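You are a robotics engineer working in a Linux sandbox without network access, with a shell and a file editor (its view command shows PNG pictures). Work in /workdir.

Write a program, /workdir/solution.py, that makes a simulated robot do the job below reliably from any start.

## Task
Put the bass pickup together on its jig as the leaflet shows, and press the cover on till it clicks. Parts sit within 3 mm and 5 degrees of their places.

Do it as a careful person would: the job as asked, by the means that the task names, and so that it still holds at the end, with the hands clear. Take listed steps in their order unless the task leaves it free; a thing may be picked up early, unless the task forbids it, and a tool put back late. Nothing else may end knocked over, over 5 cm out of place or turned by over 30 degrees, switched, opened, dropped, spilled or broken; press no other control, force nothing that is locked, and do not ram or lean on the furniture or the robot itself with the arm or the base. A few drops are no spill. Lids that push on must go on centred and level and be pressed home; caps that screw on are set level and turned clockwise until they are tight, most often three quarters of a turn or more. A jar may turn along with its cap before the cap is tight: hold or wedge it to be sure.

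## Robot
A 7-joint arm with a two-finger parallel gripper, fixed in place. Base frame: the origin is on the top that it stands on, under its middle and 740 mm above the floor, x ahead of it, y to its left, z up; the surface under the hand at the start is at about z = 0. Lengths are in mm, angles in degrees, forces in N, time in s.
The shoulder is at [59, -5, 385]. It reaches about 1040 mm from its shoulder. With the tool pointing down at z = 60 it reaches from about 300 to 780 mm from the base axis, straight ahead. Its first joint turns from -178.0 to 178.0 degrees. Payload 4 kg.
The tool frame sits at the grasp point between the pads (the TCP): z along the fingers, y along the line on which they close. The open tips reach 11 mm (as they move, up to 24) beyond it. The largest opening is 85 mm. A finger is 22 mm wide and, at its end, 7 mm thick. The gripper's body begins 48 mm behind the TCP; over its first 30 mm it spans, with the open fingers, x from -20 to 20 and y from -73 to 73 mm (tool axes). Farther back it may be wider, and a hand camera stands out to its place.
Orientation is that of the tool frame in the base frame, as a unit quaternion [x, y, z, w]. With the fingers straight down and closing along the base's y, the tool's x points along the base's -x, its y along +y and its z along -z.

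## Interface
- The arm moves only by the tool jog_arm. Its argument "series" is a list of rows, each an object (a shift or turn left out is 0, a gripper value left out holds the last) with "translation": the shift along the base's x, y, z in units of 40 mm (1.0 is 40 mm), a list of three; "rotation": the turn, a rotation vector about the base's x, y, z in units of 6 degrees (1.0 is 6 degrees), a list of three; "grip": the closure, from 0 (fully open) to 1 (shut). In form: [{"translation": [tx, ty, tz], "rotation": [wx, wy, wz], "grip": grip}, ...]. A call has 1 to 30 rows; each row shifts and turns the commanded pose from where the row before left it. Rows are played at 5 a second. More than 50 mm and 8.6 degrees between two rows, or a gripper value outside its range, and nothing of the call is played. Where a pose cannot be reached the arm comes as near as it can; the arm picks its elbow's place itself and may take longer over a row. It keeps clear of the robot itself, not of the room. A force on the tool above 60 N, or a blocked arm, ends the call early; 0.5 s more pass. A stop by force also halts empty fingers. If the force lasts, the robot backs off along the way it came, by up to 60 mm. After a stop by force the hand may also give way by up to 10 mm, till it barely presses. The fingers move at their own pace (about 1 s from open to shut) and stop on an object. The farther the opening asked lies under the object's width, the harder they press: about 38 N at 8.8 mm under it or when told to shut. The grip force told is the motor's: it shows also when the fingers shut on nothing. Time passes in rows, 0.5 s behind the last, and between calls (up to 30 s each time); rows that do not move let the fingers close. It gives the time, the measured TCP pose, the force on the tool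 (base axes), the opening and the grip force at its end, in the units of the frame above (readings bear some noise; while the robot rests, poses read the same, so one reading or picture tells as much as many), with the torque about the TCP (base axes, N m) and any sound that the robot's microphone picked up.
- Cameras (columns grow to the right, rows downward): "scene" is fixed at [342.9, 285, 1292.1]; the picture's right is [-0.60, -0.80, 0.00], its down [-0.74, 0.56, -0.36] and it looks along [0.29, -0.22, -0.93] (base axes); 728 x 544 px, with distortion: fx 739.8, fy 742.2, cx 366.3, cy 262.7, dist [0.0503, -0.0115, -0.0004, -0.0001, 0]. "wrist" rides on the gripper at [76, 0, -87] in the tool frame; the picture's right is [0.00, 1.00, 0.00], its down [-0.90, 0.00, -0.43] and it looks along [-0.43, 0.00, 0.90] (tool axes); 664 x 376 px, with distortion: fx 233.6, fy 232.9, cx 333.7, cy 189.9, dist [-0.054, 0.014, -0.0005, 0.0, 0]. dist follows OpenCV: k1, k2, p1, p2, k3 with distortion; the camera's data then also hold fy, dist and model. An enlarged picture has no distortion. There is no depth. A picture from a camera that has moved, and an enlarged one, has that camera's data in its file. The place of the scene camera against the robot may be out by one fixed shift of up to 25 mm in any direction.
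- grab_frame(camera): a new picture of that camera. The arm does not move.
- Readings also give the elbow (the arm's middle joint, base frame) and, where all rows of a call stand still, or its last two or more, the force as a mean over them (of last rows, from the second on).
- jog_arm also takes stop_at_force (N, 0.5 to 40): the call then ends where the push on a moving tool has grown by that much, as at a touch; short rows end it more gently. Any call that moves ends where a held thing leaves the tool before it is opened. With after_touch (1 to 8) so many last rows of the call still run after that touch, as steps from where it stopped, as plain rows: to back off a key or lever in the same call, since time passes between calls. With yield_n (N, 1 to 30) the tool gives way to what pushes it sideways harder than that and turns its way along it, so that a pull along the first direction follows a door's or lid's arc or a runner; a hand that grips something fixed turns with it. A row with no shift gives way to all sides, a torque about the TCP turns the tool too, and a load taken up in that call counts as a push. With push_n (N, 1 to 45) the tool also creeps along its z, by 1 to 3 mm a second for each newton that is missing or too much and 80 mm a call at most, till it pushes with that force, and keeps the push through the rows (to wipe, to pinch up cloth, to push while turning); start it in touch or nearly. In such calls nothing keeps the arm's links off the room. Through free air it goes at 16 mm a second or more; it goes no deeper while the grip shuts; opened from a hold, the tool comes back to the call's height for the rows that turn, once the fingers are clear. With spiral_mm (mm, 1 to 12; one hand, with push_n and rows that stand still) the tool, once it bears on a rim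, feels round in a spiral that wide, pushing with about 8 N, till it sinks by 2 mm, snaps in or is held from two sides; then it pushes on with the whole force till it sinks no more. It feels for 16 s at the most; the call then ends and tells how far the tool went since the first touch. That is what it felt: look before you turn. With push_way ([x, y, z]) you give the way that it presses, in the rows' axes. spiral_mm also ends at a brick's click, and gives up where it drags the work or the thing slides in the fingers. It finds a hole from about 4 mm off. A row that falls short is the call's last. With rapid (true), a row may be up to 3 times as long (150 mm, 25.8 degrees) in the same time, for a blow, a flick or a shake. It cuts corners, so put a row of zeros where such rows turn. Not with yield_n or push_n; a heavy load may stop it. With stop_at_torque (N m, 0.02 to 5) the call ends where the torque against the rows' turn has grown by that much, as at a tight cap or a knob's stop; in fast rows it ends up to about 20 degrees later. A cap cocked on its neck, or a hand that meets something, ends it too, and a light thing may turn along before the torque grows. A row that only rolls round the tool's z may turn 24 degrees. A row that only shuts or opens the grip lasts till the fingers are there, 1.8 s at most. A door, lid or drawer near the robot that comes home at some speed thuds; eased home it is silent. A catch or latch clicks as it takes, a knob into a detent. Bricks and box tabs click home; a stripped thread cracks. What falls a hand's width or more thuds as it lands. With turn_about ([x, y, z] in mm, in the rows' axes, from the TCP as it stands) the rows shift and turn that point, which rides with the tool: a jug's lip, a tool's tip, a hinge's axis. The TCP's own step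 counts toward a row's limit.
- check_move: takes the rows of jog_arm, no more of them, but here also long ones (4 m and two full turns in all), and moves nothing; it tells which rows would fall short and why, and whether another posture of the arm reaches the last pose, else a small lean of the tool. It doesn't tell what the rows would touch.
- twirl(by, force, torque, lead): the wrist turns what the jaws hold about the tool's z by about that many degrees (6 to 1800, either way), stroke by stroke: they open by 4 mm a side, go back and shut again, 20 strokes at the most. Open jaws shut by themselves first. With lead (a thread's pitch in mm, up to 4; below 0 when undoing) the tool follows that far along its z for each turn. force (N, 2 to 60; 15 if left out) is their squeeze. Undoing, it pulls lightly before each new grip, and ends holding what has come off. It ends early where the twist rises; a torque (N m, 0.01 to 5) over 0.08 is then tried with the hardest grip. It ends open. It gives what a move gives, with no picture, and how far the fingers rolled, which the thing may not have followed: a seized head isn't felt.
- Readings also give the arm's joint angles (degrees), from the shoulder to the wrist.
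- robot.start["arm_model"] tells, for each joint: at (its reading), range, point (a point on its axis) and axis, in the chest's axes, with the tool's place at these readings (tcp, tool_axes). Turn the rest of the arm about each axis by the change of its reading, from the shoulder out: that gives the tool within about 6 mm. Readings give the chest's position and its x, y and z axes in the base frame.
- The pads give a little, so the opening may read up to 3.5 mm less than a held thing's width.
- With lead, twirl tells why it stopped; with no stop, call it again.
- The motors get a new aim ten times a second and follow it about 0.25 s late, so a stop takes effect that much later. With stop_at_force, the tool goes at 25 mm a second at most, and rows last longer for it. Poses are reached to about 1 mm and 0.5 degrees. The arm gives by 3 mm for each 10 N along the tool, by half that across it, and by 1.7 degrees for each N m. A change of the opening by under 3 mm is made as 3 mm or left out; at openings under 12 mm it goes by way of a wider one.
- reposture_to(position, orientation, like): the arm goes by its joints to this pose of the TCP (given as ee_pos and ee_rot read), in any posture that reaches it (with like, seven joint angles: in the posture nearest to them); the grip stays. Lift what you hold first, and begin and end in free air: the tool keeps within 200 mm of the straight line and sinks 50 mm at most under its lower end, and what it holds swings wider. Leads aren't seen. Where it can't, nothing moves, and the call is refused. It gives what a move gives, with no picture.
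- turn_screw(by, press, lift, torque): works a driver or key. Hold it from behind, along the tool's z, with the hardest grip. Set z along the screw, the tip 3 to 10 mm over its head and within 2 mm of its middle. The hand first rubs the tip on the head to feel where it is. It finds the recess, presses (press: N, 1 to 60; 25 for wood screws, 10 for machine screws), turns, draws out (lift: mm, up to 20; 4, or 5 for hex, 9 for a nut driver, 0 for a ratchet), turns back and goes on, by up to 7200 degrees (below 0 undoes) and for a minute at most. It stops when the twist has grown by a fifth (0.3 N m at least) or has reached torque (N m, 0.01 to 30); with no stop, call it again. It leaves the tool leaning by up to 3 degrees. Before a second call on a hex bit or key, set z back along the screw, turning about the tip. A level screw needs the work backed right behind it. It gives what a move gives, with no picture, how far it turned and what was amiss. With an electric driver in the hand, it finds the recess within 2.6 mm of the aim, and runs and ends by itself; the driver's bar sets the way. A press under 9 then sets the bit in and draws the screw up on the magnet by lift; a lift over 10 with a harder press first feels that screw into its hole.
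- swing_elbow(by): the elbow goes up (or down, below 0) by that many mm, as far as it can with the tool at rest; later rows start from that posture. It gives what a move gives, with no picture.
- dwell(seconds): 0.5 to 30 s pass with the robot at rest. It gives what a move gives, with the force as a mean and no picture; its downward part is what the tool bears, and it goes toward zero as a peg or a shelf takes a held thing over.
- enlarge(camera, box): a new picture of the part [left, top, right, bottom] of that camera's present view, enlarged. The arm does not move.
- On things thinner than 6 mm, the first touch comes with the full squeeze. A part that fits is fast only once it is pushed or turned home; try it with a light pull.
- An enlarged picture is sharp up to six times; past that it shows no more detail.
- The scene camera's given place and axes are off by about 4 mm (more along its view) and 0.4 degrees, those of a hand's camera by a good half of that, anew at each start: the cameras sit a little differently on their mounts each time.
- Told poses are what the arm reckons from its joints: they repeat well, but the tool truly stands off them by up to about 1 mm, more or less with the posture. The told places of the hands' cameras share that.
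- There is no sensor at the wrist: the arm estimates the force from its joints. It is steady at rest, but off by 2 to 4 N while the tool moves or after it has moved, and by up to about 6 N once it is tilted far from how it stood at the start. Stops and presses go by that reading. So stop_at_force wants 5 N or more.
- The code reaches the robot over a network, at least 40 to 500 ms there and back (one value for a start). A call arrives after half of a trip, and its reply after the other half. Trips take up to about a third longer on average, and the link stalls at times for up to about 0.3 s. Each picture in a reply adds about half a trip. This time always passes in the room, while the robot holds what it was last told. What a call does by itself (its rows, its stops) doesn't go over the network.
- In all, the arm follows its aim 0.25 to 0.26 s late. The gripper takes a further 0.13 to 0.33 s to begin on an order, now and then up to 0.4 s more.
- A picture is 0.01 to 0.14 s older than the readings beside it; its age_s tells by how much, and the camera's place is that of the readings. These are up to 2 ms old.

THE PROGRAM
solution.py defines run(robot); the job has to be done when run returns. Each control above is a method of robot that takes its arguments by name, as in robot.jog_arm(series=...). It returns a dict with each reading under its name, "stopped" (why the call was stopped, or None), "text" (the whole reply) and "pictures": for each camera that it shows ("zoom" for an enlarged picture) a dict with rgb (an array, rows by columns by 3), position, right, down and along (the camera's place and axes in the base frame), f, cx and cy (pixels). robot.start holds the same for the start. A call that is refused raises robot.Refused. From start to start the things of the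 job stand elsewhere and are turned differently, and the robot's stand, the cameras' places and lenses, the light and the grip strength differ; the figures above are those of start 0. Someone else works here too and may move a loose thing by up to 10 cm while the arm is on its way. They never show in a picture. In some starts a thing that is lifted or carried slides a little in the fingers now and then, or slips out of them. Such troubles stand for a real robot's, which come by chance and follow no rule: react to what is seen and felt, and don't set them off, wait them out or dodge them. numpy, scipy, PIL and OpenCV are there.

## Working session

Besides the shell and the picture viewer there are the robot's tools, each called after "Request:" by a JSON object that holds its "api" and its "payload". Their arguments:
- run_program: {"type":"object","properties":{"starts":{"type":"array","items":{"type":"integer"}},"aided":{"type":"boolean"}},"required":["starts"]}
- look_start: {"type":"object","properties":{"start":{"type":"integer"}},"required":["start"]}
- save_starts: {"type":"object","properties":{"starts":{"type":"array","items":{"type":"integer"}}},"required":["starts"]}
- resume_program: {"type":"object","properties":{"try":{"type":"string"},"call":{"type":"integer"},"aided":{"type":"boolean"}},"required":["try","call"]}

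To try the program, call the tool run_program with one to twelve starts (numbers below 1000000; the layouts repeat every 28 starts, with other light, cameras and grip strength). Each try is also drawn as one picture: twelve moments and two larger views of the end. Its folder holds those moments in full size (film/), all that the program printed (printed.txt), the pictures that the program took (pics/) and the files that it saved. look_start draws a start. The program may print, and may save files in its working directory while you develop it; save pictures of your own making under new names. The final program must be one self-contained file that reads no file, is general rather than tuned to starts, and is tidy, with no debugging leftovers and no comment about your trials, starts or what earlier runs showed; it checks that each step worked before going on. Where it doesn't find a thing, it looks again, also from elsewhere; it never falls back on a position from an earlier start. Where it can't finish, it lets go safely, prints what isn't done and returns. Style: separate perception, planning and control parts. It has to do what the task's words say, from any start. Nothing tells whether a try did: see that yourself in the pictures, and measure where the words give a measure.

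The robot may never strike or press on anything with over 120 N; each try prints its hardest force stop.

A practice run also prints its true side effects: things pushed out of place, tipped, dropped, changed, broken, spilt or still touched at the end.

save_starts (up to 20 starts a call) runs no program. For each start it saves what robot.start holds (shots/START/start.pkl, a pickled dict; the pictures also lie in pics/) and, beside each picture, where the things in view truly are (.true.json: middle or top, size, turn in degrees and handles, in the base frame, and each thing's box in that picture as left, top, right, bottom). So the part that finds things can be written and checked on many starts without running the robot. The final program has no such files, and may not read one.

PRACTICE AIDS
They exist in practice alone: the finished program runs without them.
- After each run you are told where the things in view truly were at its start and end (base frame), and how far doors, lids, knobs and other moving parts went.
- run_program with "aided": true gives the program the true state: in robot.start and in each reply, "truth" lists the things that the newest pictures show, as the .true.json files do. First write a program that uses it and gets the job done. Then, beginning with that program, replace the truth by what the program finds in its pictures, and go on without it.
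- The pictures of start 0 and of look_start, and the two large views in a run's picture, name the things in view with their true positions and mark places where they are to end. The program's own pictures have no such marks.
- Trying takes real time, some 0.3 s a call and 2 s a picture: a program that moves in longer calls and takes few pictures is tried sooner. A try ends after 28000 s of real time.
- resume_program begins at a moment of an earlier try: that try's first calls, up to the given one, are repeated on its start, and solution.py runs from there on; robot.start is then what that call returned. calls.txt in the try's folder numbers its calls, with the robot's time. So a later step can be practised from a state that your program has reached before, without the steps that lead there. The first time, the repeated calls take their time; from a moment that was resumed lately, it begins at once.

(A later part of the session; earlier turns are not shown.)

```bash
cd /workdir; cat dev/src/50_planning.py dev/src/60_control.py
```

```text
# ======================================================================================
# Planning: room, reach and paths
# ======================================================================================

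SHOULDER = np.array([60.0, 0.0, 385.0])
HAND_LENGTH = 309.5
NEAREST_WRIST, FARTHEST_WRIST = 250.0, 721.0
MOST_TWIST = 140.0
DOWN = np.diag([1.0, -1.0, -1.0])
TABLE = (np.eye(4), box(2000, 2000, (-100, 0)))
CLUTTER = (np.eye(4), box(2000, 2000, (-100, POLE_LENGTH)))   # where a loose thing may stand unseen


def packed(solids):
    """Middles, axes and half sizes of boxes."""
    frames, blocks = (np.array(values) for values in zip(*solids))
    axes = frames[:, :3, :3].transpose(0, 2, 1)
    middles = frames[:, :3, 3] + np.einsum("ni,nij->nj", blocks.mean(1), axes)
    return middles, axes, (blocks[:, 1] - blocks[:, 0]) / 2


def clearance(ours, theirs, enough=40.0):
    """The least room between two sets of boxes, by separating axes; negative if they meet."""
    if not ours or not theirs:
        return enough
    (middle_a, axes_a, half_a), (middle_b, axes_b, half_b) = packed(ours), packed(theirs)
    apart = middle_a[:, None] - middle_b
    outside = np.maximum(np.abs(np.einsum("abj,bij->abi", apart, axes_b)) - half_b, 0)
    a, b = np.nonzero(np.linalg.norm(outside, axis=2)
                      < np.linalg.norm(half_a, axis=1)[:, None] + enough)
    if not len(a):
        return enough
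    crossed = np.cross(axes_a[a][:, :, None], axes_b[b][:, None]).reshape(-1, 9, 3)
    ways = np.concatenate([axes_a[a], axes_b[b], crossed], axis=1)
    usable = np.linalg.norm(ways, axis=2) > 1e-3
    ways = unit(ways)
    room = np.abs(dot(ways, apart[a, b][:, None]))
    for axes, half in ((axes_a[a], half_a[a]), (axes_b[b], half_b[b])):
        room -= dot(np.abs(ways @ axes.transpose(0, 2, 1)), half[:, None])
    return float(min(np.where(usable, room, -np.inf).max(1).min(), enough))


def swept(load, poses):
    """The boxes of a load, given in the tool frame, at each of the tool's poses."""
    return [(tool @ frame, block) for tool in poses for frame, block in load]


def hand_load(gap):
    return [(np.eye(4), block) for block in hand_blocks(gap)]


def polar(tool):
    """A tool pose as radius, bearing, height, twist against the bearing, roll and pitch."""
    offset, pointing = tool[:3, 3] - SHOULDER, tool[:3, 2]
    swing = unit(np.cross(pointing, -EZ)) * np.degrees(np.arccos(np.clip(-pointing[2], -1, 1)))
    upright = turn(swing) @ tool[:3, :3]
    roll, pitch, _ = turn_vector(upright.T @ tool[:3, :3])
    return np.array([np.hypot(*offset[:2]), heading(offset), tool[2, 3],
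                     wrap(heading(upright[:, 0]) - heading(offset)), roll, pitch])


def from_polar(radius, bearing, height, twist=0.0, roll=0.0, pitch=0.0):
    x, y, _ = SHOULDER + turn((0, 0, bearing))[:, 0] * radius
    return pose((x, y, height), turn((0, 0, bearing + twist)) @ DOWN @ turn((roll, pitch, 0)))


def in_reach(tool):
    wrist = apply(tool, -HAND_LENGTH * EZ) - SHOULDER
    return (np.hypot(*wrist[:2]) > NEAREST_WRIST and np.linalg.norm(wrist) < FARTHEST_WRIST
            and abs(polar(tool)[3]) < MOST_TWIST)


def raised_clear(tool, load, solids, room=20.0):
    """The pose, as much higher as the load needs to be clear of everything."""
    while tool[2, 3] < 420:
        lack = room - clearance(swept(load, [tool]), solids, room)
        if lack <= 0:
            break
        tool = raised(tool, max(lack, 3.0))
    return tool


def route(start, goal, load, solids, room=14.0):
    """Poses that lead round the base to the goal in one arch, no higher than is needed."""
    ends = np.array([polar(start), polar(goal)])
    change = np.abs(ends[1] - ends[0])
    steps = int(max(distance(start, goal) / 14, (change[1] + change[3:].max()) / 3.5)) + 1
    stations = np.linspace(*ends, steps + 1)
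    needs = np.array([raised_clear(from_polar(*station), load, solids + [CLUTTER], room)[2, 3]
                      for station in stations])
    lifts = np.pad(needs - stations[:, 2], 1)
    lifts = np.max([lifts[:-2], lifts[1:-1], lifts[2:]], axis=0)
    stations[:, 2] += np.minimum(np.maximum.accumulate(lifts), np.maximum.accumulate(lifts[::-1])[::-1])
    poses = [from_polar(*station) for station in stations]
    return poses[:1] + poses + poses[-1:] + [goal]


def viewpoint(point, height):
    """A pose of the tool from which the hand's camera looks down on a point."""
    radius, bearing = polar(pose(point))[:2]
    radius = np.clip(radius + 15, 275, 770)
    return from_polar(radius, bearing, height, pitch=max(radius - 640, 0) / 7)


def side_views(tool, load, solids, reach=55.0):
    """Poses to the left and right of the tool's, from which its camera sees depth."""
    poses = []
    for side in (-1, 1):
        for shift, rise in itertools.product((reach, 0.6 * reach), (5, 20, 35)):
            aside = raised(tool @ pose(side * shift * EY), rise)
            if in_reach(aside) and clearance(swept(load, [aside]), solids) > 14:
                poses.append(aside)
                break
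    return poses


# ======================================================================================
# Planning: grasps
# ======================================================================================

PITCHES = (0, 5, -5, 10, -10, 15, -15, 20, -20, 26, -26)
ACROSS, ENDWISE = (0, 180), (90, 270)
APPROACH = 38.0


@dataclass(frozen=True)
class Grip:
    """A way to hold a kind of part. Heights count from the part's underside."""

    width: float              # between the pads
    openings: tuple           # to come down with, the best first; the last is also for letting go
    tip_heights: tuple        # of the fingertips on the part, the best first
    offsets: tuple            # from the part's middle along the tool's x, the best first
    turns: tuple = ACROSS     # of the hand against the part
    pitches: tuple = PITCHES  # of the hand, about the line on which the pads close
    rolls: tuple = (0,)
    righting: float = 0.0     # the change of pitch that sets a fallen part upright
    sink: float = 0.0         # how much farther the fingertips go, to feel for the ground
    seats: bool = False       # whether it suits the assembly, or only takes the part to a free spot


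SLIGHT, ASKEW = (0, 3, -3, 6, -6), (0, 8, -8, 17, -17)
ALL_ROUND = tuple(range(0, 360, 15))

GRIPS = {
    PLATE: (Grip(KEEPER_WIDTH, (17.4,), (1.7,), (0, -9, 9, -18, 18), seats=True),
            Grip(38.0, (56, 46), (0.8, 2.0), (0, -14, 14, -26, 26), rolls=ASKEW)),
    BAR: (Grip(BAR_WIDTH, (22, 16), (2.8,), (-4, -10, 2), seats=True),
          Grip(BAR_WIDTH, (22, 16), (1.5, 4.6), (0, -14, 14, -26, 26), rolls=ASKEW),
          Grip(56.0, (70, 62), (2.0, 4.6), (0, -6, 6), ENDWISE)),
    COIL: (Grip(COIL_WIDTH, (52, 44, 39), (1.0, 7.0), (0, -12, 12, -24, 24), rolls=SLIGHT, seats=True),
           Grip(COIL_WIDTH, (46, 39), (3.0, 8.0), (0, -20, 20, -36, 36), rolls=ASKEW)),
    POLE: (Grip(2 * POLE_RADIUS, (26, 16), (14.0, 18.5), (0,), ALL_ROUND, seats=True),
           Grip(2 * POLE_RADIUS, (16,), (18.5, 22.3), (0, -7, 7), ALL_ROUND[::2])),
    COVER: (Grip(COVER_WIDTH, (62, 55, 50), (8.0, 15.0), (0, -10, 10, -22, 22), rolls=SLIGHT, seats=True),
            Grip(COVER_WIDTH, (56, 50), (10.0, 17.0), (0, -22, 22, -40, 40), rolls=ASKEW)),
    BAR_ON_EDGE: (Grip(56.0, (70, 62), (3.2, 4.5), (3,), ENDWISE, (-15, -10, -20), righting=64),
                  Grip(BAR_HEIGHT, (22, 15), (1.5, 5.5), (0, -14, 14, -26, 26), rolls=ASKEW),
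                  Grip(56.0, (70, 62), (2.0, 5.5), (0, -7, 7), ENDWISE)),
    LYING_POLE: (Grip(2 * POLE_RADIUS, (24, 15), (0.7,), (0,), ACROSS, (-30, -34, -27), righting=90, sink=1.8),
                 Grip(2 * POLE_RADIUS, (24, 15), (0.8, 2.3), (0, -9, 9, -16, 16), sink=1.2),
                 Grip(POLE_LENGTH, (40, 32), (0.8, 3.5), (0, -5, 5, -9, 9), ENDWISE)),
}


@dataclass
class Grasp:
    """A way to take a part."""

    part: Thing
    grip: Grip
    hold: np.ndarray      # the tool in the part's frame
    cost: float
    opening: float = 0.0
    end: float = None     # the part's turn against its seat; None if it goes to a free spot first

    def tool(self, height=0.0):
        return self.part.pose @ raised(self.hold, height)

    def held(self, tool):
        """The part in the tool's frame, once the pads have centred it and lined it up."""
        part = Thing(self.part.shape, inverse(tool) @ self.part.pose)
        across = part.pose[:3, :3] @ unit(self.hold[:3, 1] * (1, 1, 0))
        twist = unit(np.cross(across, EY)) * np.degrees(np.arccos(np.clip(across[1], -1, 1)))
        return Thing(part.shape, pose(part.middle * (1, 0, 1), turn(twist)) @ shifted(part.pose, -part.middle))


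def twist_cost(tool):
    return (abs(polar(tool)[3]) / 90) ** 3


def holds(part, grip):
    """The grasps of one grip that are in reach; no corner of a pad on the part is too low."""
    for yaw, height, offset, pitch, roll in itertools.product(
            grip.turns, grip.tip_heights, grip.offsets, grip.pitches, grip.rolls):
        overhang = min(PAD_HALF_WIDTH - PAD_CORNER, part.shape.size[int(grip.turns == ENDWISE)] / 2)
        tip = height + np.abs(np.sin(np.radians([pitch, roll]))) @ (overhang, grip.width / 2)
        hold = (spin((0, 0, yaw)) @ pose((offset, 0, tip), DOWN @ turn((roll, pitch, 0)))
                @ pose(-tip_reach(grip.width) * EZ))
        tool = part.pose @ hold
        if in_reach(tool) and in_reach(raised(tool, 2 * APPROACH)):
            cost = abs(offset - grip.offsets[0]) / 12 + abs(pitch - grip.pitches[0]) / 6 + (pitch < 0) * 0.3
            cost += abs(roll) ** 0.7 + twist_cost(tool) + 2.0 * grip.tip_heights.index(height)
            yield Grasp(part, grip, hold, cost)


def with_room(grasp, solids):
    """Gives the grasp the best opening that has room on its way in; tells whether there is one."""
    way_in, options = [grasp.tool(height) for height in (0, 12, 25, APPROACH)], []
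    room_above = clearance(swept(hand_load(FULL_OPENING), way_in[-1:]), solids, 12.0)
    for rank, opening in enumerate(grasp.grip.openings):
        room = min(clearance(swept(hand_load(opening), way_in), solids, 5.0), room_above)
        if room > 0.4:
            options.append((0.7 * rank + 0.6 * (5.0 - room) + 0.2 * (12.0 - room_above), opening))
    if options:
        grasp.cost, grasp.opening = grasp.cost + min(options)[0], min(options)[1]
    return bool(options)


def best_grasps(options, usable, count=6):
    chosen = []
    for grasp in sorted(options, key=lambda grasp: grasp.cost):
        if len(chosen) >= count and grasp.cost > chosen[count - 1].cost:
            break
        if usable(grasp):
            chosen = sorted(chosen + [grasp], key=lambda grasp: grasp.cost)
    return chosen[:count]


def seating_grasps(part, seat, solids):
    """The ways to take a part straight to its seat, the best first."""
    def usable(grasp):
        held, ends = grasp.held(grasp.tool()), []
        body = [solid for solid in hand_load(grasp.grip.width) if solid[1][1, 2] < -20]
        for end in np.array(ACROSS) - 15 * round(yaw_of(grasp.hold) / 15):
            placed = seat @ spin((0, 0, end)) @ inverse(held.pose)
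            room = clearance(swept(body, [placed]), solids, 12.0) if in_reach(placed) else 0.0
            if room > 0.5:
                ends.append((twist_cost(placed) + 0.2 * (12.0 - room), end))
        if ends:
            grasp.cost, grasp.end = grasp.cost + min(ends)[0], min(ends)[1]
        return bool(ends) and with_room(grasp, solids)

    return best_grasps((grasp for grip in GRIPS[part.shape] if grip.seats for grasp in holds(part, grip)), usable)


def parking_pose(held, grip, spots, solids):
    """The tool's pose that sets a held part upright on the first of the spots that has room."""
    upright = held.pose[:3, :3].T @ turn((0, grip.righting, 0))
    upright = turn((0, 0, -heading(upright[:, 1]) - 90)) @ upright
    load = hand_load(grip.openings[0]) + held.solids
    things = [solid for solid in solids if solid is not TABLE]
    for spot, twist in itertools.product(spots, (0, -45, 45, -90, 90)):
        tool = pose(spot, turn((0, 0, polar(pose(spot))[1] + twist)) @ upright)
        tool = shifted(tool, spot - apply(tool, held.middle))
        lowest = [apply(tool, points)[:, 2].min() for points in (held.bounds(), pad_corners(grip.width))]
        tool = raised(tool, -min(lowest))
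        if (in_reach(tool) and in_reach(raised(tool, 2 * APPROACH))
                and clearance(swept(load, [tool]), things, 12.0) >= 12.0
                and clearance(swept(load, [tool]), [TABLE], 1.0) > -1.0):
            return tool
    return None


def parking_grasps(part, spots, solids):
    """The ways to move a part to a free spot, and to set it upright there if it has fallen."""
    def usable(grasp):
        return with_room(grasp, solids) and parking_pose(
            grasp.held(grasp.tool()), grasp.grip, spots, solids) is not None

    for grip in GRIPS[part.shape]:
        if not grip.seats:
            yield from best_grasps(holds(part, grip), usable, 3)


# ======================================================================================
# Control
# ======================================================================================

class Trouble(Exception):
    """A step did not go as planned."""


class Arm:
    """Moves the tool through poses. It keeps its own account of the commanded pose, since the
    motors reach that only to about a millimetre."""

    def __init__(self, robot):
        self.robot = robot
        self.closure = 0.0
        self.heard_click = False
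        self._note(robot.start)
        self.aim = self.tool

    def _note(self, reply):
        self.reply = reply
        self.tool = pose(reply["ee_pos"], Rotation.from_quat(reply["ee_rot"]).as_matrix())
        self.gap = float(reply["finger_gap"])
        sounds = " ".join(line for line in reply["text"].splitlines() if line.startswith("heard"))
        self.heard_click |= "snap" in sounds or "click" in sounds

    def _anchor(self, reply):
        self._note(reply)
        self.aim = self.tool

    def _rows(self, poses, step, swing=8.0):
        rows, last = [], self.aim
        for frame in poses:
            shift = frame[:3, 3] - last[:3, 3]
            vector = turn_vector(frame[:3, :3] @ last[:3, :3].T)
            count = int(max(np.linalg.norm(shift) / step, np.linalg.norm(vector) / swing)) + 1
            rows += [{"translation": (shift / count / 40).tolist(),
                      "rotation": (vector / count / 6).tolist(), "grip": self.closure}] * count
            last = frame
        return rows

    def can_reach(self, poses):
        rows = self._rows(poses, 1000.0, 90.0)
        return "every row is in reach" in self.robot.check_move(series=rows[:30])["text"]

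    def _play(self, poses, step, **options):
        """Plays the way through the poses; tells whether it ran to its end."""
        rows = self._rows(poses + poses[-1:], step)
        for first in range(0, len(rows), 30):
            self._note(self.robot.jog_arm(series=rows[first:first + 30], **options))
            if self.reply["stopped"] or "out of reach" in self.reply["text"]:
                self.aim = self.tool
                if "left the tool" in self.reply["text"]:
                    raise Trouble("the part slipped out of the fingers")
                return False
        self.aim = poses[-1]
        if distance(self.aim, self.tool) > 2.5 or angle_between(self.aim, self.tool) > 1.5:
            self.aim = self.tool
        return True

    def move(self, poses, step=36.0, **options):
        if not self._play(list(poses), step, **options):
            raise Trouble(f"the arm was stopped on its way ({self.reply['stopped'] or 'reach'})")

    def home_in(self, goal, up, play):
        """Comes down to a pose in stages, and takes out the error that each stage shows.

        The motors pass over very small changes, so each correction rides on a longer move.
        """
        lag = np.zeros(3)
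        for gains in ((1.0, 0.5), (0.4, 0.4), (0.3, 0.3)):
            self.move([shifted(goal, 7.0 * up - lag) @ spin((0, 0, 1.6))], stop_at_force=15.0)
            for height, gain in zip((3.5, 0.0), gains):
                self.move([shifted(goal, height * up - lag)], stop_at_force=15.0)
                error = self.tool[:3, 3] - goal[:3, 3] - height * up
                lag += gain * error
            if np.linalg.norm(np.cross(error, up)) < play:
                return

    def feel(self, goal, up):
        """Goes slowly down to the goal's level, or till a touch; gives what is left."""
        def left():
            return float((self.tool[:3, 3] - goal[:3, 3]) @ up)

        self._play([shifted(self.aim, -left() * up)], 3.0, stop_at_force=8.0)
        return left()

    def wipe(self, shift, depth):
        """Slides over what the tool rests on, aiming a little under it, and then lets up."""
        start = pose(self.tool[:3, 3], self.aim[:3, :3])
        self.move([raised(start, -depth), shifted(start, shift - depth * EZ)], step=1.5)
        self.aim = pose(self.tool[:3, 3], self.aim[:3, :3])

    def press(self, force, seconds):
        """Pushes straight down with a set force."""
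        rows = [{"grip": self.closure}] * int(5 * seconds)
        self._anchor(self.robot.jog_arm(series=rows, push_n=force, push_way=[0, 0, -1]))

    def rise(self, height):
        self.move([raised(self.aim, height)], step=12.0)

    def open_to(self, gap):
        self.closure = float(np.clip(1 - gap / FULL_OPENING, 0, 1))
        for _ in range(2):
            self._note(self.robot.jog_arm(series=[{"grip": self.closure}]))

    def shut(self):
        self.open_to(0.0)

    def unwind(self, goal):
        """Goes to a pose in free air in the plain posture: elbow up, wrist untwisted."""
        _, bearing, _, twist, _, _ = polar(goal)
        self._anchor(self.robot.reposture_to(
            position=goal[:3, 3].tolist(), like=[bearing, 15, 0, 95, 0, 70, twist],
            orientation=Rotation.from_matrix(goal[:3, :3]).as_quat().tolist()))

    def raise_elbow(self):
        if abs(self.reply["joint angles"][2]) > 35:
            self._anchor(self.robot.swing_elbow(by=300))
```

```bash
cd /workdir; cat dev/src/70_bench.py
```

```text
# ======================================================================================
# The job: what lies where
# ======================================================================================

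PARTS = {PLATE: 1, COIL: 1, COVER: 1, BAR: 2, POLE: 4}
HIGH = 390.0
IN_PLAY = (0.3, 0.3, 0.005, 0.001, 0.001, 0.3)


class Bench:
    """Keeps track of the things on the table, and takes the hand among them."""

    def __init__(self, arm, eyes):
        self.arm, self.eyes = arm, eyes
        self.built = []      # the jig and what has been put on it, in order
        self.fixtures = []   # the leaflet and the holders
        self.loose = []      # parts still to be fetched
        self.ghosts = []     # what seemed to be a part and was none at a closer look
        self.mat = []        # places where the bare mat was seen
        self.soundings = 0   # how often the height of the work has been measured

    @property
    def jig(self):
        return self.built[0]

    @property
    def things(self):
        return self.built + self.fixtures + self.loose

    def on_work(self, part):
        x, y, z = apply(inverse(self.jig.pose), part.middle)
        return abs(x) < 75 and abs(y) < 32 and z > JIG_TOP

    def solids(self, without=None):
        return solids_of(thing for thing in self.things if thing is not without) + [TABLE]

    def go(self, goal, carried=()):
        load = hand_load(self.arm.gap) + list(carried)
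        self.arm.raise_elbow()
        way = route(self.arm.aim, goal, load, self.solids(), 9.0 if carried else 14.0)
        self.arm.move(way, 15.0 if carried else 36.0)

    def go_over(self, goal):
        self.go(raised_clear(goal, hand_load(self.arm.gap), self.solids()))

    def explore(self):
        self.arm.move([raised(self.arm.aim, max(HIGH - self.arm.aim[2, 3], 0))])
        bearing = polar(self.arm.aim)[1]
        self.arm.unwind(from_polar(450, bearing, HIGH))
        self.go(from_polar(480, 0.6 * bearing, HIGH, pitch=10))
        self.eyes.calibrate()
        self._find_jig(0.6 * bearing)
        self._find_leaflet()
        self.survey()
        self._measure_jig()

    def _find_jig(self, bearing):
        for radius, swing in itertools.product((480, 600), (0, -45, 45, -90, 90)):
            self.go(from_polar(radius, bearing + swing, HIGH, pitch=10))
            view = self.eyes.wide()
            self.built = find_things(TopView([view], view.eye, 560, cell=3.0), [view], JIG, 1)
            if self.built:
                return
        raise Trouble("the jig was not found")

    def _find_leaflet(self):
        radius, bearing = polar(self.jig.pose)[:2]
        views = []
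        for shift in (-40, 60, -160):
            self.go(from_polar(min(radius + shift, 620), bearing, HIGH, pitch=10))
            views.append(self.eyes.wide())
            self.fixtures = find_leaflet(TopView(views, self.jig.middle, 520, cell=3.0), views)
            if self.fixtures:
                return
        raise Trouble("the leaflet was not found, so the arm can't keep clear of it")

    def _measure_jig(self):
        for height in (110, 140, 90):
            station = raised_clear(viewpoint(self.jig.middle, height), hand_load(FULL_OPENING), self.solids())
            views = self.look_round(self.jig.bounds(12), station)
            seen = settle(self.jig, views, solids_of(self.things[1:]))
            self.built = [Thing(JIG, levelled(seen.pose), seen.match)]
            if seen.match > 0.7:
                self.measure_work(views, self.jig, [])
                return
        raise Trouble("the jig does not look as it should")

    def missing(self, shape):
        return PARTS[shape] - sum(thing.kind is shape for thing in self.things)

    def free_spots(self, near):
        """Places on the mat with much room round them, the roomiest and nearest first."""
        solids = solids_of(self.things)
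        rooms = [clearance([(pose(spot), box(1, 1, (0, 30)))], solids, 80.0) for spot in self.mat]
        costs = [np.linalg.norm(spot - near) / 10 - room for spot, room in zip(self.mat, rooms)]
        return [self.mat[index] for index in np.argsort(costs)[:40] if rooms[index] > 30]

    def survey(self):
        """Looks over the whole work area, and again from its sides while a part is missing."""
        bearing = polar(self.jig.pose)[1]
        centre, views = from_polar(540, bearing, 0)[:3, 3], []
        self.ghosts = []
        for swing in (0, -22, 22):
            stations = [viewpoint(from_polar(radius, bearing + swing, 0)[:3, 3], 230)
                        for radius in (260, 410, 560, 710)]
            if distance(self.arm.aim, stations[0]) > distance(self.arm.aim, stations[-1]):
                stations.reverse()
            for station in stations:
                self.go_over(station)
                views.append(self.eyes.wide())
            if swing == 0:
                self.loose = []
                self.fixtures = [thing for thing in self.fixtures
                                 if thing.shape is LEAFLET or settle(thing, views).match > GOOD_MATCH]
                spots = [from_polar(radius, bearing + aside, 0)[:3, 3]
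                         for radius in range(320, 700, 20) for aside in range(-48, 49, 3)]
                self.mat = open_mat(TopView(views, centre, 440), spots)
            if len(self.built) == 1 and not self.soundings:
                self.built = [settle(self.jig, views)]
            self._find_parts(views, centre, 440)
            if not any(self.missing(shape) for shape in PARTS):
                return
        faint = [thing for thing in self.ghosts if thing.match and not overlaps(thing, self.things)]
        self.loose += sorted(faint, key=lambda thing: -thing.match)[:self.missing(POLE)]

    def search(self, place):
        """Looks for what is missing round a place, and then on the whole table."""
        radius, bearing = polar(pose(place))[:2]
        around = place * (1, 1, 0) + corners(box(60, 60, (0, 40)))
        views = []
        for side in (-1, 1, 0):
            aside = from_polar(radius, bearing + np.degrees(side * 80 / radius), 0)
            self.go_over(viewpoint(aside[:3, 3], 160))
            views += [self.eyes.wide(), self.eyes.close(around)]
        self._find_parts(views, place, 190)
        if any(self.missing(shape) for shape in PARTS):
            self.survey()

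    def _find_parts(self, views, centre, half_size):
        top, work = TopView(views, centre, half_size), TopView(views, self.jig.middle, 130)
        for shape in (REST, BLOCK):
            if not any(thing.shape is shape for thing in self.fixtures):
                self.fixtures += find_things(top, views, shape, 1, self.things)
        tops = {round(thing.bounds()[:, 2].max()) for thing in self.built if thing.shape is not POLE}
        for shape in (PLATE, COIL, COVER, BAR):
            for area, levels in ((top, (RAIL_TOP, 0) if shape is BAR else (0,)), (work, tops)):
                if self.missing(shape):
                    self.loose += find_things(area, views, shape, self.missing(shape),
                                              self.things + self.ghosts, levels)
        if self.missing(POLE):
            self._find_poles(views)

    def _find_poles(self, views):
        """Looks closely at one glint after the other until no pole piece is missing."""
        def new(top, apart):
            return all(np.linalg.norm(top - thing.top) > apart
                       for thing in self.things + self.ghosts if thing.kind is POLE)

        hints = (glint for glint in glints(views, self.things)
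                 if 200 < polar(pose(glint))[0] < 820 and new(glint, 13))
        for glint in itertools.islice(hints, 12):
            if not self.eyes.faces(glint):
                self.go_over(viewpoint(glint, 170))
            view = self.eyes.close(glint + corners(box(22, 22, (-POLE_LENGTH, 4))))
            pole = find_pole(glint, [view], solids_of(self.things))
            if pole and pole.match > CLEAR_STREAK and new(pole.top, 8):
                self.loose.append(pole)
            else:
                self.ghosts.append(pole or Thing(POLE, pose(glint - POLE_LENGTH * EZ)))
            if not self.missing(POLE):
                return

    def screens(self, without=None):
        """What hides edges: the other things, and the pockets, whose rims mislead."""
        pockets = [(thing.pose, box(36, 19, (0, KEEPER_TOP + 0.5)))
                   for thing in self.built if thing.shape is PLATE]
        return solids_of(thing for thing in self.things if thing is not without) + pockets

    def look_round(self, points, tool):
        """Close views of the points from both sides of a pose, and last from the pose itself."""
        sides = side_views(tool, hand_load(self.arm.gap), self.solids())
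        views = []
        for station in sorted(sides, key=lambda side: distance(side, self.arm.aim)) + [tool]:
            self.go(station)
            views.append(self.eyes.close(points))
        return views

    def look_again(self, part, tool):
        """Measures a loose part from close by; gives None if it is no longer there."""
        views, others = self.look_round(part.bounds(10), tool), self.screens(without=part)
        if part.kind is POLE:
            seen = find_pole(part.top, views, others)
            if seen is None or seen.shape is LYING_POLE:
                return seen and turned_like(seen, part)
        else:
            guesses = [part, Thing(part.shape, levelled(part.pose))] + other_way_up(part)
            seen = best_fit(guesses, views, LYING_ANYHOW, 4.0, 0.85, hiders=others)
            if seen.match < 0.7:
                leaning = leaning_fit(seen, views, 4.0, others)
                seen = leaning if leaning.match > seen.match + 0.1 else seen
            seen = plainest(seen, views, others)
        latest = fit(seen, views[-1:], IN_PLAY, 1.0, hiders=others)
        return seen if min(seen.match, latest.match + 0.1) > GOOD_MATCH else None

    def measure_work(self, views, base, hiders):
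        """Moves the jig and all that is on it to where close views show them, and then the
        part `base` by the little play that it has."""
        if distance(views[0].pose, views[-1].pose) > 20:
            motion, match = fit_motion(self.built, views, (2, 2, 1.5, 0.001, 0.001, 0.5), 3.0, hiders=hiders)
            if match > 0.4:
                self.soundings += 1
                for thing in self.built:
                    thing.pose = raised(thing.pose, motion[2, 3] / self.soundings)
        motion, match = fit_motion(self.built, views, (2, 2, 0.005, 0.001, 0.001, 0.5), 3.0, hiders=hiders)
        if match < 0.4:
            return
        for thing in self.built:
            thing.pose = motion @ thing.pose
        if base is not self.jig:
            others = solids_of(thing for thing in self.built if thing is not base)
            motion, match = fit_motion([base], views, IN_PLAY, 1.0, hiders=hiders + others)
            if match > GOOD_MATCH:
                for thing in self.built[self.built.index(base):]:
                    thing.pose = motion @ thing.pose
```

```bash
cd /workdir; cat dev/src/80_job.py; cat dev/wrap.py
```

```text
# ======================================================================================
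# The job: the steps of the leaflet
# ======================================================================================

@dataclass(frozen=True)
class Step:
    """A part and its seat on something that is already built. Heights count from the seat."""

    title: str
    shape: Shape
    base: Shape
    place: tuple
    entry: float      # where the part first meets what guides it
    ledge: float      # what the fingertips come down on
    play: float       # sideways, within which the part is aimed


COIL_TOP = BAR_HEIGHT + COIL_HEIGHT
STEPS = [
    Step("base plate on the jig", PLATE, JIG, (0, 0, JIG_TOP), PIN_TOP, 0.0, 0.8),
    *[Step(f"ferrite bar {number}", BAR, PLATE, (0, y, PLATE_THICKNESS), 4.0, 4.0, 0.5)
      for number, y in enumerate((-POCKET_OFFSET, POCKET_OFFSET), 1)],
    Step("coil on its posts", COIL, PLATE, (0, 0, PLATE_THICKNESS + BAR_HEIGHT), 7.0, 0.0, 0.5),
    *[Step(f"pole piece {number}", POLE, COIL, (x, 0, -BAR_HEIGHT), COIL_TOP, COIL_TOP, 0.4)
      for number, x in enumerate(POLE_PLACES, 1)],
    Step("cover pressed on", COVER, COIL, (0, 0, -BAR_HEIGHT), POLE_LENGTH, 0.0, 0.5),
]
ATTEMPTS = 12
OVERSHOOT = 2.0                          # by which a move goes on past the touch that it seeks
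OFF_KEEPER, OFF_STOP = 1.8, 2.2          # a bar's distances from them as it comes down
AIMS = ((0, 0), (0.7, 0), (-0.7, 0), (0, 0.7), (0, -0.7))


class Job:
    def __init__(self, robot):
        self.arm = Arm(robot)
        self.eyes = Eyes(robot, self.arm)
        self.bench = Bench(self.arm, self.eyes)
        self.to_do = list(STEPS)
        self.grasp = None    # how the hand holds a part
        self.held = None     # that part, with its pose in the tool frame
        self.misses = 0      # grasps that failed in this step

    def base(self, step):
        return next(thing for thing in self.bench.built if thing.shape is step.base)

    def seat(self, step):
        return self.base(step).pose @ pose(step.place)

    def assemble(self):
        self.bench.explore()
        while self.to_do:
            self.install(self.to_do[0])

    def install(self, step):
        """Brings a part to its seat, and takes it up again wherever it ends until it sits there."""
        self.misses, self.arm.heard_click = 0, False
        for _ in range(ATTEMPTS):
            self.attempt(step)
            self.keep_lucky_falls(step.shape)
            if step not in self.to_do:
                return
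        raise Trouble(f"{step.title} failed again and again")

    def attempt(self, step):
        felt_home = False
        try:
            self.fetch(step)
            felt_home = self.grasp.end is not None and self.set_in(step)
            if not felt_home:
                self.park()
        except Trouble as trouble:
            print(f"{step.title}: {trouble}")
            self.put_by()
        part = self.let_go()
        if not part:
            self.bench.survey()
            return
        if distance(part.pose, self.seat(step)) < 50:
            self.check(step, felt_home)
        if self.bench.missing(step.shape):
            self.bench.search(part.middle)
        if felt_home and step in self.to_do and self.bench.missing(step.shape):
            self.tick_off(step, self.seat(step))

    def keep_lucky_falls(self, shape):
        """A part that has fallen into an open seat stays there if it sits well."""
        for step in [step for step in self.to_do if step.shape is shape and shape in (BAR, POLE)]:
            for part in list(self.bench.loose):
                if part.shape is shape and distance(levelled(part.pose, 0), levelled(self.seat(step), 0)) < 1.5:
                    self.bench.loose.remove(part)
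                    if not self.check(step, False) and self.bench.missing(shape):
                        self.bench.loose.append(part)

    def tick_off(self, step, frame):
        self.bench.built.append(Thing(step.shape, levelled(frame, self.seat(step)[2, 3])))
        self.to_do.remove(step)

    def choose(self, step):
        """The best grasp that the arm can reach: straight to the seat, else by a free spot."""
        bench = self.bench
        parts = [part for part in bench.loose if part.kind is step.shape]
        parts = [part for part in parts if bench.on_work(part)] or parts
        direct = sorted((grasp for part in parts
                         for grasp in seating_grasps(part, self.seat(step), bench.solids(part))),
                        key=lambda grasp: grasp.cost)
        detours = (grasp for part in parts
                   for grasp in parking_grasps(part, bench.free_spots(part.middle), bench.solids(part)))
        reachable = filter(self.can_reach, itertools.chain(direct[:6], detours))
        options = list(itertools.islice(reachable, 2 * self.misses + 1))
        if not options:
            raise Trouble(f"there is no way to take a {step.shape.name}")
        return options[-1]

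    def can_reach(self, grasp):
        way = route(self.arm.aim, grasp.tool(APPROACH), hand_load(FULL_OPENING), self.bench.solids())
        return self.arm.can_reach(way[1:-3:max(len(way) // 8, 1)] + way[-2:] + [grasp.tool()])

    def find_grasp(self, step):
        """Goes to a part and measures it there; plans anew if it is not where it was seen."""
        for leeway in (1.0, 1.0, 1.5, 2.0, 3.0, 3.0):
            self.arm.raise_elbow()
            grasp = self.choose(step)
            part = grasp.part
            seen = self.bench.look_again(part, grasp.tool(APPROACH))
            if seen is None:
                self.bench.loose.remove(part)
                self.bench.ghosts.append(part)
                self.bench.search(part.middle)
                continue
            same = (seen.shape is part.shape and distance(seen.pose, part.pose) < 4 * leeway
                    and angle_between(seen.pose, part.pose) < 6 * leeway)
            part.shape, part.pose = seen.shape, seen.pose
            if same:
                return grasp
        raise Trouble(f"no {step.shape.name} stays where it is seen")

    def fetch(self, step):
        arm, grasp = self.arm, self.find_grasp(step)
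        part, grip, up = grasp.part, grasp.grip, grasp.part.pose[:3, 2]
        self.misses += 1
        arm.open_to(grasp.opening)
        arm.home_in(grasp.tool(part.shape.size[2] - min(grip.tip_heights) + 5), up, 0.7)
        if arm.feel(grasp.tool(-grip.sink), up) > 2.0 + grip.sink:
            raise Trouble("the fingers met something on their way down")
        arm.shut()
        self.grasp, self.held = grasp, grasp.held(arm.tool)
        self.bench.loose.remove(part)
        if not grip.width - 1.5 < arm.gap < grip.width + (1.5 if grasp.end is not None else 4):
            arm.open_to(grasp.opening)
            raise Trouble(f"the fingers did not close well on the {part.shape.name}")
        self.misses -= 1
        arm.rise(10)

    def look_at_hold(self, step, bumped):
        """Measures the part in the hand and the work under it in the same pictures."""
        part = Thing(step.shape, self.arm.tool @ self.held.pose)
        both = np.vstack([part.bounds(8), Thing(step.shape, self.seat(step)).bounds(8)])
        near = both[apply(inverse(self.arm.tool), both)[:, 0] > 0]
        near = np.vstack([near + 14 * self.arm.tool[:3, 0], near - 18 * self.arm.tool[:3, 0]])
        views = [self.eyes.close(np.vstack([both, self.base(step).bounds()])), self.eyes.close(near)]
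        tool = views[0].tool
        tips = apply(inverse(self.held.pose), pad_corners(self.grasp.grip.width))[:, 2].min()
        part = fit_in_hand(Thing(step.shape, tool @ self.held.pose), tool, views,
                           step.shape.size[2] - tips, bumped)
        self.held = Thing(part.shape, inverse(tool) @ part.pose, part.match)
        self.bench.measure_work(views, self.base(step), part.solids)

    def tool_over(self, step, height):
        """The tool's pose that holds the part at a height over its seat."""
        return self.seat(step) @ flat_pose(0, 0, height, self.grasp.end) @ inverse(self.held.pose)

    def set_in(self, step):
        """Lowers the held part into its seat; tells whether it went all the way down."""
        arm = self.arm
        for x, y in AIMS:
            self.bench.go(self.tool_over(step, step.entry + 10), self.held.solids)
            self.look_at_hold(step, bumped=(x, y) != AIMS[0])
            tool = shifted(self.tool_over(step, step.entry + 2.5), self.seat(step)[:3, :3] @ (x, y, 0))
            if {BAR: self.put_bar, COVER: self.put_cover}.get(step.shape, self.put_part)(step, tool):
                return True
            arm.rise(self.tool_over(step, step.entry + 10)[2, 3] - arm.tool[2, 3])
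        return False

    def lower(self, step):
        """Goes down till the part or the fingertips touch; gives how far that is from the end."""
        tips = apply(inverse(self.held.pose), pad_corners(self.grasp.grip.width))[:, 2].min()
        return self.arm.feel(self.tool_over(step, max(step.ledge - tips, 0.0) - OVERSHOOT), EZ) - OVERSHOOT

    def put_part(self, step, tool):
        self.arm.home_in(tool, EZ, step.play)
        return self.lower(step) < (4.0 if step.shape in (POLE, COVER) else 1.5)

    def put_bar(self, step, tool):
        """Sets a bar on the pocket's outer rim and wipes it inward till it drops in along the
        keeper; then dips its front end to the floor and slides it up to the stop there."""
        arm, seat = self.arm, self.seat(step)
        outward = np.sign(step.place[1]) * seat[:3, 1]
        forward = np.sign(tool[:3, 0] @ seat[:3, 0]) * seat[:3, 0]
        arm.home_in(shifted(tool, (OFF_KEEPER - 0.6) * outward - (OFF_STOP - 0.6) * forward), EZ, step.play)
        if self.lower(step) > 4.5:
            return False
        arm.wipe(-(OFF_KEEPER + OVERSHOOT) * outward, 2.5)
        if self.lower(step) > 1.3:
            return False
        tips = apply(arm.tool, tip_reach(BAR_WIDTH) * EZ)
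        arm.move([pose(tips, turn(4.5 * np.cross(EZ, forward))) @ shifted(arm.tool, -tips)])
        arm.wipe((OFF_STOP + OVERSHOOT) * forward, 0.8)
        return True

    def put_cover(self, step, tool):
        if not self.put_part(step, tool):
            return False
        for force in (30, 42):
            if not self.arm.heard_click:
                self.arm.press(force, 3)
        return self.arm.heard_click

    def park(self):
        """Sets the held part down on a free spot, so that it can be taken afresh."""
        spots = self.bench.free_spots(self.arm.tool[:3, 3])
        tool = parking_pose(self.held, self.grasp.grip, spots, self.bench.solids())
        if tool is None:
            raise Trouble("there is no free spot to set the part down")
        self.bench.go(raised(tool, 22), self.held.solids)
        self.arm.home_in(raised(tool, 8), EZ, 1.5)
        self.arm.feel(raised(tool, -5.0), EZ)

    def put_by(self):
        """After a trouble: sets down what the fingers still hold, if that can be done."""
        if self.held and self.arm.closure == 1 and self.arm.gap > 3:
            with contextlib.suppress(Trouble):
                self.arm.rise(15)
                self.park()

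    def let_go(self):
        """Opens the hand and takes it up; gives the part where the hand had it last."""
        part = self.held and Thing(self.held.shape, self.arm.tool @ self.held.pose)
        if part:
            self.arm.open_to(self.grasp.grip.openings[-1])
        self.held = self.grasp = None
        self.arm.rise(APPROACH)
        self.arm.open_to(FULL_OPENING)
        return part

    def inspect(self, step):
        """Measures the work and what lies at the step's seat."""
        bench, part = self.bench, Thing(step.shape, self.seat(step))
        station = self.arm.aim
        if distance(station, part.pose) > 110 or not self.eyes.faces(part.middle):
            station = viewpoint(part.middle, part.pose[2, 3] + 85)
        station = raised_clear(station, hand_load(FULL_OPENING), bench.solids() + part.solids, 14.0)
        views = bench.look_round(np.vstack([part.bounds(14), self.base(step).bounds()]), station)
        bench.measure_work(views, self.base(step), part.solids)
        seat, hiders = self.seat(step), bench.screens() if step.shape is not COVER else []
        if step.shape is POLE:
            guesses = [Thing(POLE, raised(seat, height)) for height in (0, 4, 9)]
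            return best_fit(guesses, views, (0.5, 0.5, 4, 0.1, 0.1, 0.1), 3.0, 0.65, hiders=hiders)
        part = fit(Thing(step.shape, seat), views, (2, 2, 2, 2, 2, 2), 4.0, seat[:3, :3], hiders)
        level = fit(Thing(step.shape, seat), views, (2, 2, 0.2, 0.01, 0.01, 2), 2.0, seat[:3, :3], hiders)
        return level if level.match > part.match - 0.08 else part

    def check(self, step, felt_home):
        """Looks whether the part sits in its place. If it lies askew there, it counts as loose."""
        least_match, most_height = (0.45, 2.3) if felt_home else (0.7, 1.2)
        for _ in range(2):
            part, seat = self.inspect(step), self.seat(step)
            off = np.abs(part.bounds() - Thing(step.shape, seat).bounds()).max(0)
            in_line = part.match > least_match and np.hypot(*off[:2]) < (2.5 if felt_home else 1.2)
            if step.shape is not POLE or not in_line or off[2] < 1.5:
                break
            self.push_down(part, seat)
        seated = in_line and off[2] < most_height and (step.shape is not COVER or self.arm.heard_click)
        if seated:
            self.tick_off(step, part.pose)
        elif part.match > 0.8:
            self.bench.loose.append(part)
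        return seated

    def push_down(self, pole, seat):
        """Pushes a pole piece that stands high in its hole home with the shut fingertips."""
        ends = [seat @ pose(POLE_LENGTH * EZ, turn((0, 0, end)) @ DOWN) @ pose(-tip_reach(0) * EZ)
                for end in ACROSS]
        tool = min(ends, key=lambda end: angle_between(end, self.arm.aim))
        self.arm.shut()
        self.bench.go(raised(tool, pole.pose[2, 3] - seat[2, 3] + 20))
        self.arm.home_in(raised(tool, pole.pose[2, 3] - seat[2, 3] + 4), EZ, 1.0)
        self.arm.feel(raised(tool, -1.5), EZ)
        self.let_go()

    def withdraw(self):
        """Leaves the hand empty and well clear of the work."""
        self.put_by()
        with contextlib.suppress(Trouble):
            self.let_go()
            self.arm.rise(max(200 - self.arm.tool[2, 3], 0))


def run(robot):
    job = Job(robot)
    try:
        job.assemble()
    except (Trouble, robot.Refused) as trouble:
        print(f"Stopped: {trouble}. Not done: {', '.join(step.title for step in job.to_do)}.")
    job.withdraw()
"""Development wrapper: records all calls, logs fits and errors against the truth."""
import sys,pickle,time,traceback,os,glob
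sys.path.insert(0,'/workdir/dev')
import numpy as np, sol
from sol import *
np.set_printoptions(suppress=True,precision=2,linewidth=220)
N={'pickup base plate':PLATE,'ferrite bar':BAR,'pole piece':POLE,'wound coil':COIL,'pickup cover':COVER,'drilled block':BLOCK,'parts rest':REST,'leaflet':LEAFLET}
SH={s.name:s for s in(JIG,PLATE,BAR,COIL,POLE,COVER,REST,BLOCK,LEAFLET,BAR_ON_EDGE,LYING_POLE)}
class Rec:
    def __init__(s,robot):
        s.r=robot; s.start=robot.start; s.Refused=robot.Refused; s.calls=[]; s.truth=robot.start.get('truth'); s.f=open('log.txt','w'); s.clock=0; s.fits=[]; s.states={}; s.drop=None
    def __getattr__(s,name):
        def call(**k):
            try: r=getattr(s.r,name)(**k)
            except s.Refused as e:
                s.calls.append((name,k,e.args)); s.log('REFUSED',name,e); raise
            s.calls.append((name,k,r)); s.clock=r.get('clock',s.clock)
            if r.get('truth'): s.truth=r['truth']
            t=r.get('text','')
            if name not in('check_move','swing_elbow') and not ('changed by' in (r.get('stopped') or '') and k.get('stop_at_force')==8 and 'heard' not in t) and (r.get('stopped') or 'out of reach' in t or 'heard' in t): s.log('EVENT',name,str(r.get('stopped'))[:50],'|',r.get('ee_pos'),' ; '.join(l for l in t.split('\n') if l.startswith('heard') or 'out of reach' in l)[:100])
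            return r
        return call
    def log(s,*a): print('%3d %4.0f'%(len(s.calls),s.clock),*a,file=s.f,flush=True)
    def save(s): pickle.dump((s.start,s.calls),open('rec.pkl','wb')); pickle.dump(s.fits,open('fits.pkl','wb')); pickle.dump(s.states,open('states.pkl','wb'))
def near(t,truth):
    c=[k for k in truth or [] if N.get(k['name']) is t.kind and t.shape is not LEAFLET]
    return min(c,key=lambda k:np.linalg.norm(t.middle-k['centre'])) if c else None
def desc(t,truth=None):
    o='%s %s y%.0f t%.1f m%.2f'%(t.shape.name,t.pose[:3,3].round(1),yaw_of(t.pose),tilt_of(t.pose),t.match); k=near(t,truth)
    if k: o+=' | e%s y%.0f t%d %s'%((t.middle-k['centre']).round(1),wrap(yaw_of(t.pose)-k['yaw'],180),k['tilt'],k['foot_top_z'])
    return o
def trace(rec,owner,name,fmt,pre=None):
    f=getattr(owner,name); f=getattr(f,'orig',f)
    def g(*a,**k):
        if pre: pre(*a,**k)
        r=f(*a,**k); m=fmt(r,*a,**k)
        if m: rec.log(name,m)
        return r
    g.orig=f; setattr(owner,name,g)
def rel(p): return '%s r%s'%(p[:3,3].round(2),turn_vector(p[:3,:3]).round(1))
def pack(ts): return [(t.shape.name,t.pose.copy(),t.match) for t in ts]
def unpack(ts): return [Thing(SH[n],p.copy(),m) for n,p,m in ts]
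def state(b): return dict(built=pack(b.built),fixtures=pack(b.fixtures),loose=pack(b.loose),ghosts=pack(b.ghosts),mat=b.mat,mount=b.eyes.mount,n=b.soundings)
def restore(b,s):
    for k in('built','fixtures','loose','ghosts'): setattr(b,k,unpack(s[k]))
    b.mat=s['mat']; b.eyes.mount=s['mount']; b.soundings=s.get('n',1)
def instrument(rec):
    def snap(b,tag): rec.states[len(rec.calls)]=dict(state(b),tag=tag)
    short=lambda ts:' '.join('%s(%d,%d,%d t%d m%.2f)'%(t.shape.name[:4],*t.pose[:3,3],tilt_of(t.pose),t.match) for t in ts)
    trace(rec,Eyes,'calibrate',lambda r,e: 'match %.2f %s'%(r,rel(inverse(e.told_mount)@e.mount))+(np.save('mount.npy',e.mount) or ''))
    trace(rec,Bench,'survey',lambda r,b,*a,**k: 'mat %d '%len(b.mat)+short(b.things))
    trace(rec,Bench,'_find_parts',lambda *a:None,lambda b,*a: snap(b,('find',a[1],a[2],len(a[0]))))
    trace(rec,Bench,'look_again',lambda r,b,p,*a: 'GONE '+desc(p,rec.truth) if r is None else desc(r,rec.truth)+' mv %.1f'%distance(r.pose,p.pose))
    trace(rec,Job,'choose',lambda r,j,s,*a: '%s grip %d end %s cost %.1f open %d polar %s'%(r.part.shape.name,GRIPS[r.part.shape].index(r.grip),r.end,r.cost,r.opening,polar(r.tool()).round()))
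    trace(rec,Arm,'shut',lambda r,a: 'gap %.1f force %s'%(a.gap,a.reply['finger_force']))
    trace(rec,Arm,'feel',lambda r,a,g,*x,**k: None if any(f.name=='lower' for f in traceback.extract_stack()) else '%.1f off %s F %s'%(r,(a.tool[:3,3]-g[:3,3]).round(1)[:2],a.reply['wrist_force']))
    trace(rec,Arm,'wipe',lambda r,a,sh,d: 'want %s went %s F %s'%(sh.round(1),(a.tool[:3,3]-rec.p0).round(1),a.reply['wrist_force']),lambda a,*x: setattr(rec,'p0',a.tool[:3,3].copy()))
    trace(rec,Job,'lower',lambda r,j,s: '%.1f at %s'%(r,rel(inverse(j.seat(s))@j.arm.tool@j.held.pose@spin((0,0,-j.grasp.end)))))
    trace(rec,Arm,'press',lambda r,a,*x,**k: '%s z %.1f F %s'%(a.heard_click,a.tool[2,3],a.reply['wrist_force']))
    trace(rec,Job,'park',lambda r,j: '%s'%polar(j.arm.tool).round())
    def ff(r,things,views,*a,**k):
        if len(views)<=3 and views[0].focal>240 and hasattr(views[0],'tool') and things[0].shape.name!='pads':
            rec.fits.append((len(rec.calls),[(t.shape.name,r[0]@t.pose) for t in things],r[1]))
    trace(rec,sol,'fit_motion',ff)
    trace(rec,Job,'install',lambda r,j,s: None,lambda j,s: (snap(j.bench,'install'),rec.log('=====',s.title)))
    work=lambda j:' '.join('%s%s'%(k['name'].split()[-1][:3],[int(v) for v in k['foot_top_z']]) for k in rec.truth or [] if np.hypot(*(j.bench.jig.pose[:2,3]-k['centre'][:2]))<45)
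    trace(rec,Job,'inspect',lambda r,j,s: 'm%.2f %s'%(r.match,rel(inverse(j.seat(s))@r.pose)))
    trace(rec,Job,'check',lambda r,j,s,f: '%s '%r+work(j))
    trace(rec,Bench,'search',lambda r,b,p: '%s -> '%p.round()+'; '.join(desc(t,rec.truth) for t in b.loose if np.linalg.norm(t.middle-p)<110 and t.kind is rec.step.shape))
    trace(rec,Job,'fetch',lambda *a:None,lambda j,s: setattr(rec,'step',s))
    def inhand(r,j,s,**k):
        m=Thing(s.shape,j.arm.tool@j.held.pose); k=near(m,rec.truth); d=j.held.pose@inverse(rec.before.pose)
        o='m%.2f d%s r%s'%(j.held.match,(j.held.middle-rec.before.middle).round(1),turn_vector(d[:3,:3]).round(1))
        if k: o+=' | exy %s foot %.1f vs %s t%d'%(((m.middle-k['centre'])@j.arm.tool[:3,:3])[:2].round(1),m.bounds()[:,2].min(),k['foot_top_z'],k['tilt'])
        return o
    trace(rec,Job,'look_at_hold',inhand,lambda j,s,**k: setattr(rec,'before',j.held))
class Enough(BaseException): pass
def inject(rec,drops):
    """Practice only: lets go of a part on its way. drops: step title -> list of (share of the way, extra shift)."""
    f=Job.set_in
    def g(j,step):
        todo=drops.get(step.title)
        if not todo: return f(j,step)
        d=todo.pop(0); a=j.arm
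        goal=j.tool_over(step,step.entry+10)
        if np.isscalar(d):
            way=route(a.aim,goal,hand_load(a.gap)+j.held.solids,j.bench.solids(),9.0); n=max(int(len(way)*d),2)
            a.move(way[:n],15); step_=way[min(n,len(way)-1)][:3,3]-way[n-1][:3,3]; v=unit(step_)*12
        else:
            j.bench.go(pose(j.seat(step)[:3,:3]@np.array(d[:3],float))@goal@spin(d[3:] or (0,0,0)),j.held.solids); v=np.zeros(3)
        a.closure=max(0,1-(a.gap+14)/85.2); a.move([shifted(a.aim,v*3)],14); a.open_to(a.gap+5); a.closure=1.0; a.gap=0
        raise Trouble('DROPPED')
    Job.set_in=g
def main(robot,limit=99,resume=None,drops=None,until=None):
    rec=Rec(robot); instrument(rec); n=[0]
    if drops: inject(rec,{k:list(v) for k,v in drops.items()})
    def pr(*a):
        print(*a); rec.log('PRINT',*a); n[0]+=1
        if n[0]>limit: raise Enough()
    sol.print=pr
    if resume:
        s=pickle.load(open(f'/workdir/runs/{resume[0]}/states.pkl','rb'))[resume[1]]; np.save('mount.npy',s['mount'])
        def assemble(j):
            restore(j.bench,s); j.to_do=j.to_do[len(j.bench.built)-1:until]
            while j.to_do: j.install(j.to_do[0])
        Job.assemble=assemble
    try: sol.run(rec)
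    except Enough: pass
    except Exception: rec.log(traceback.format_exc()[-900:]); print('CRASH')
    rec.save()
```

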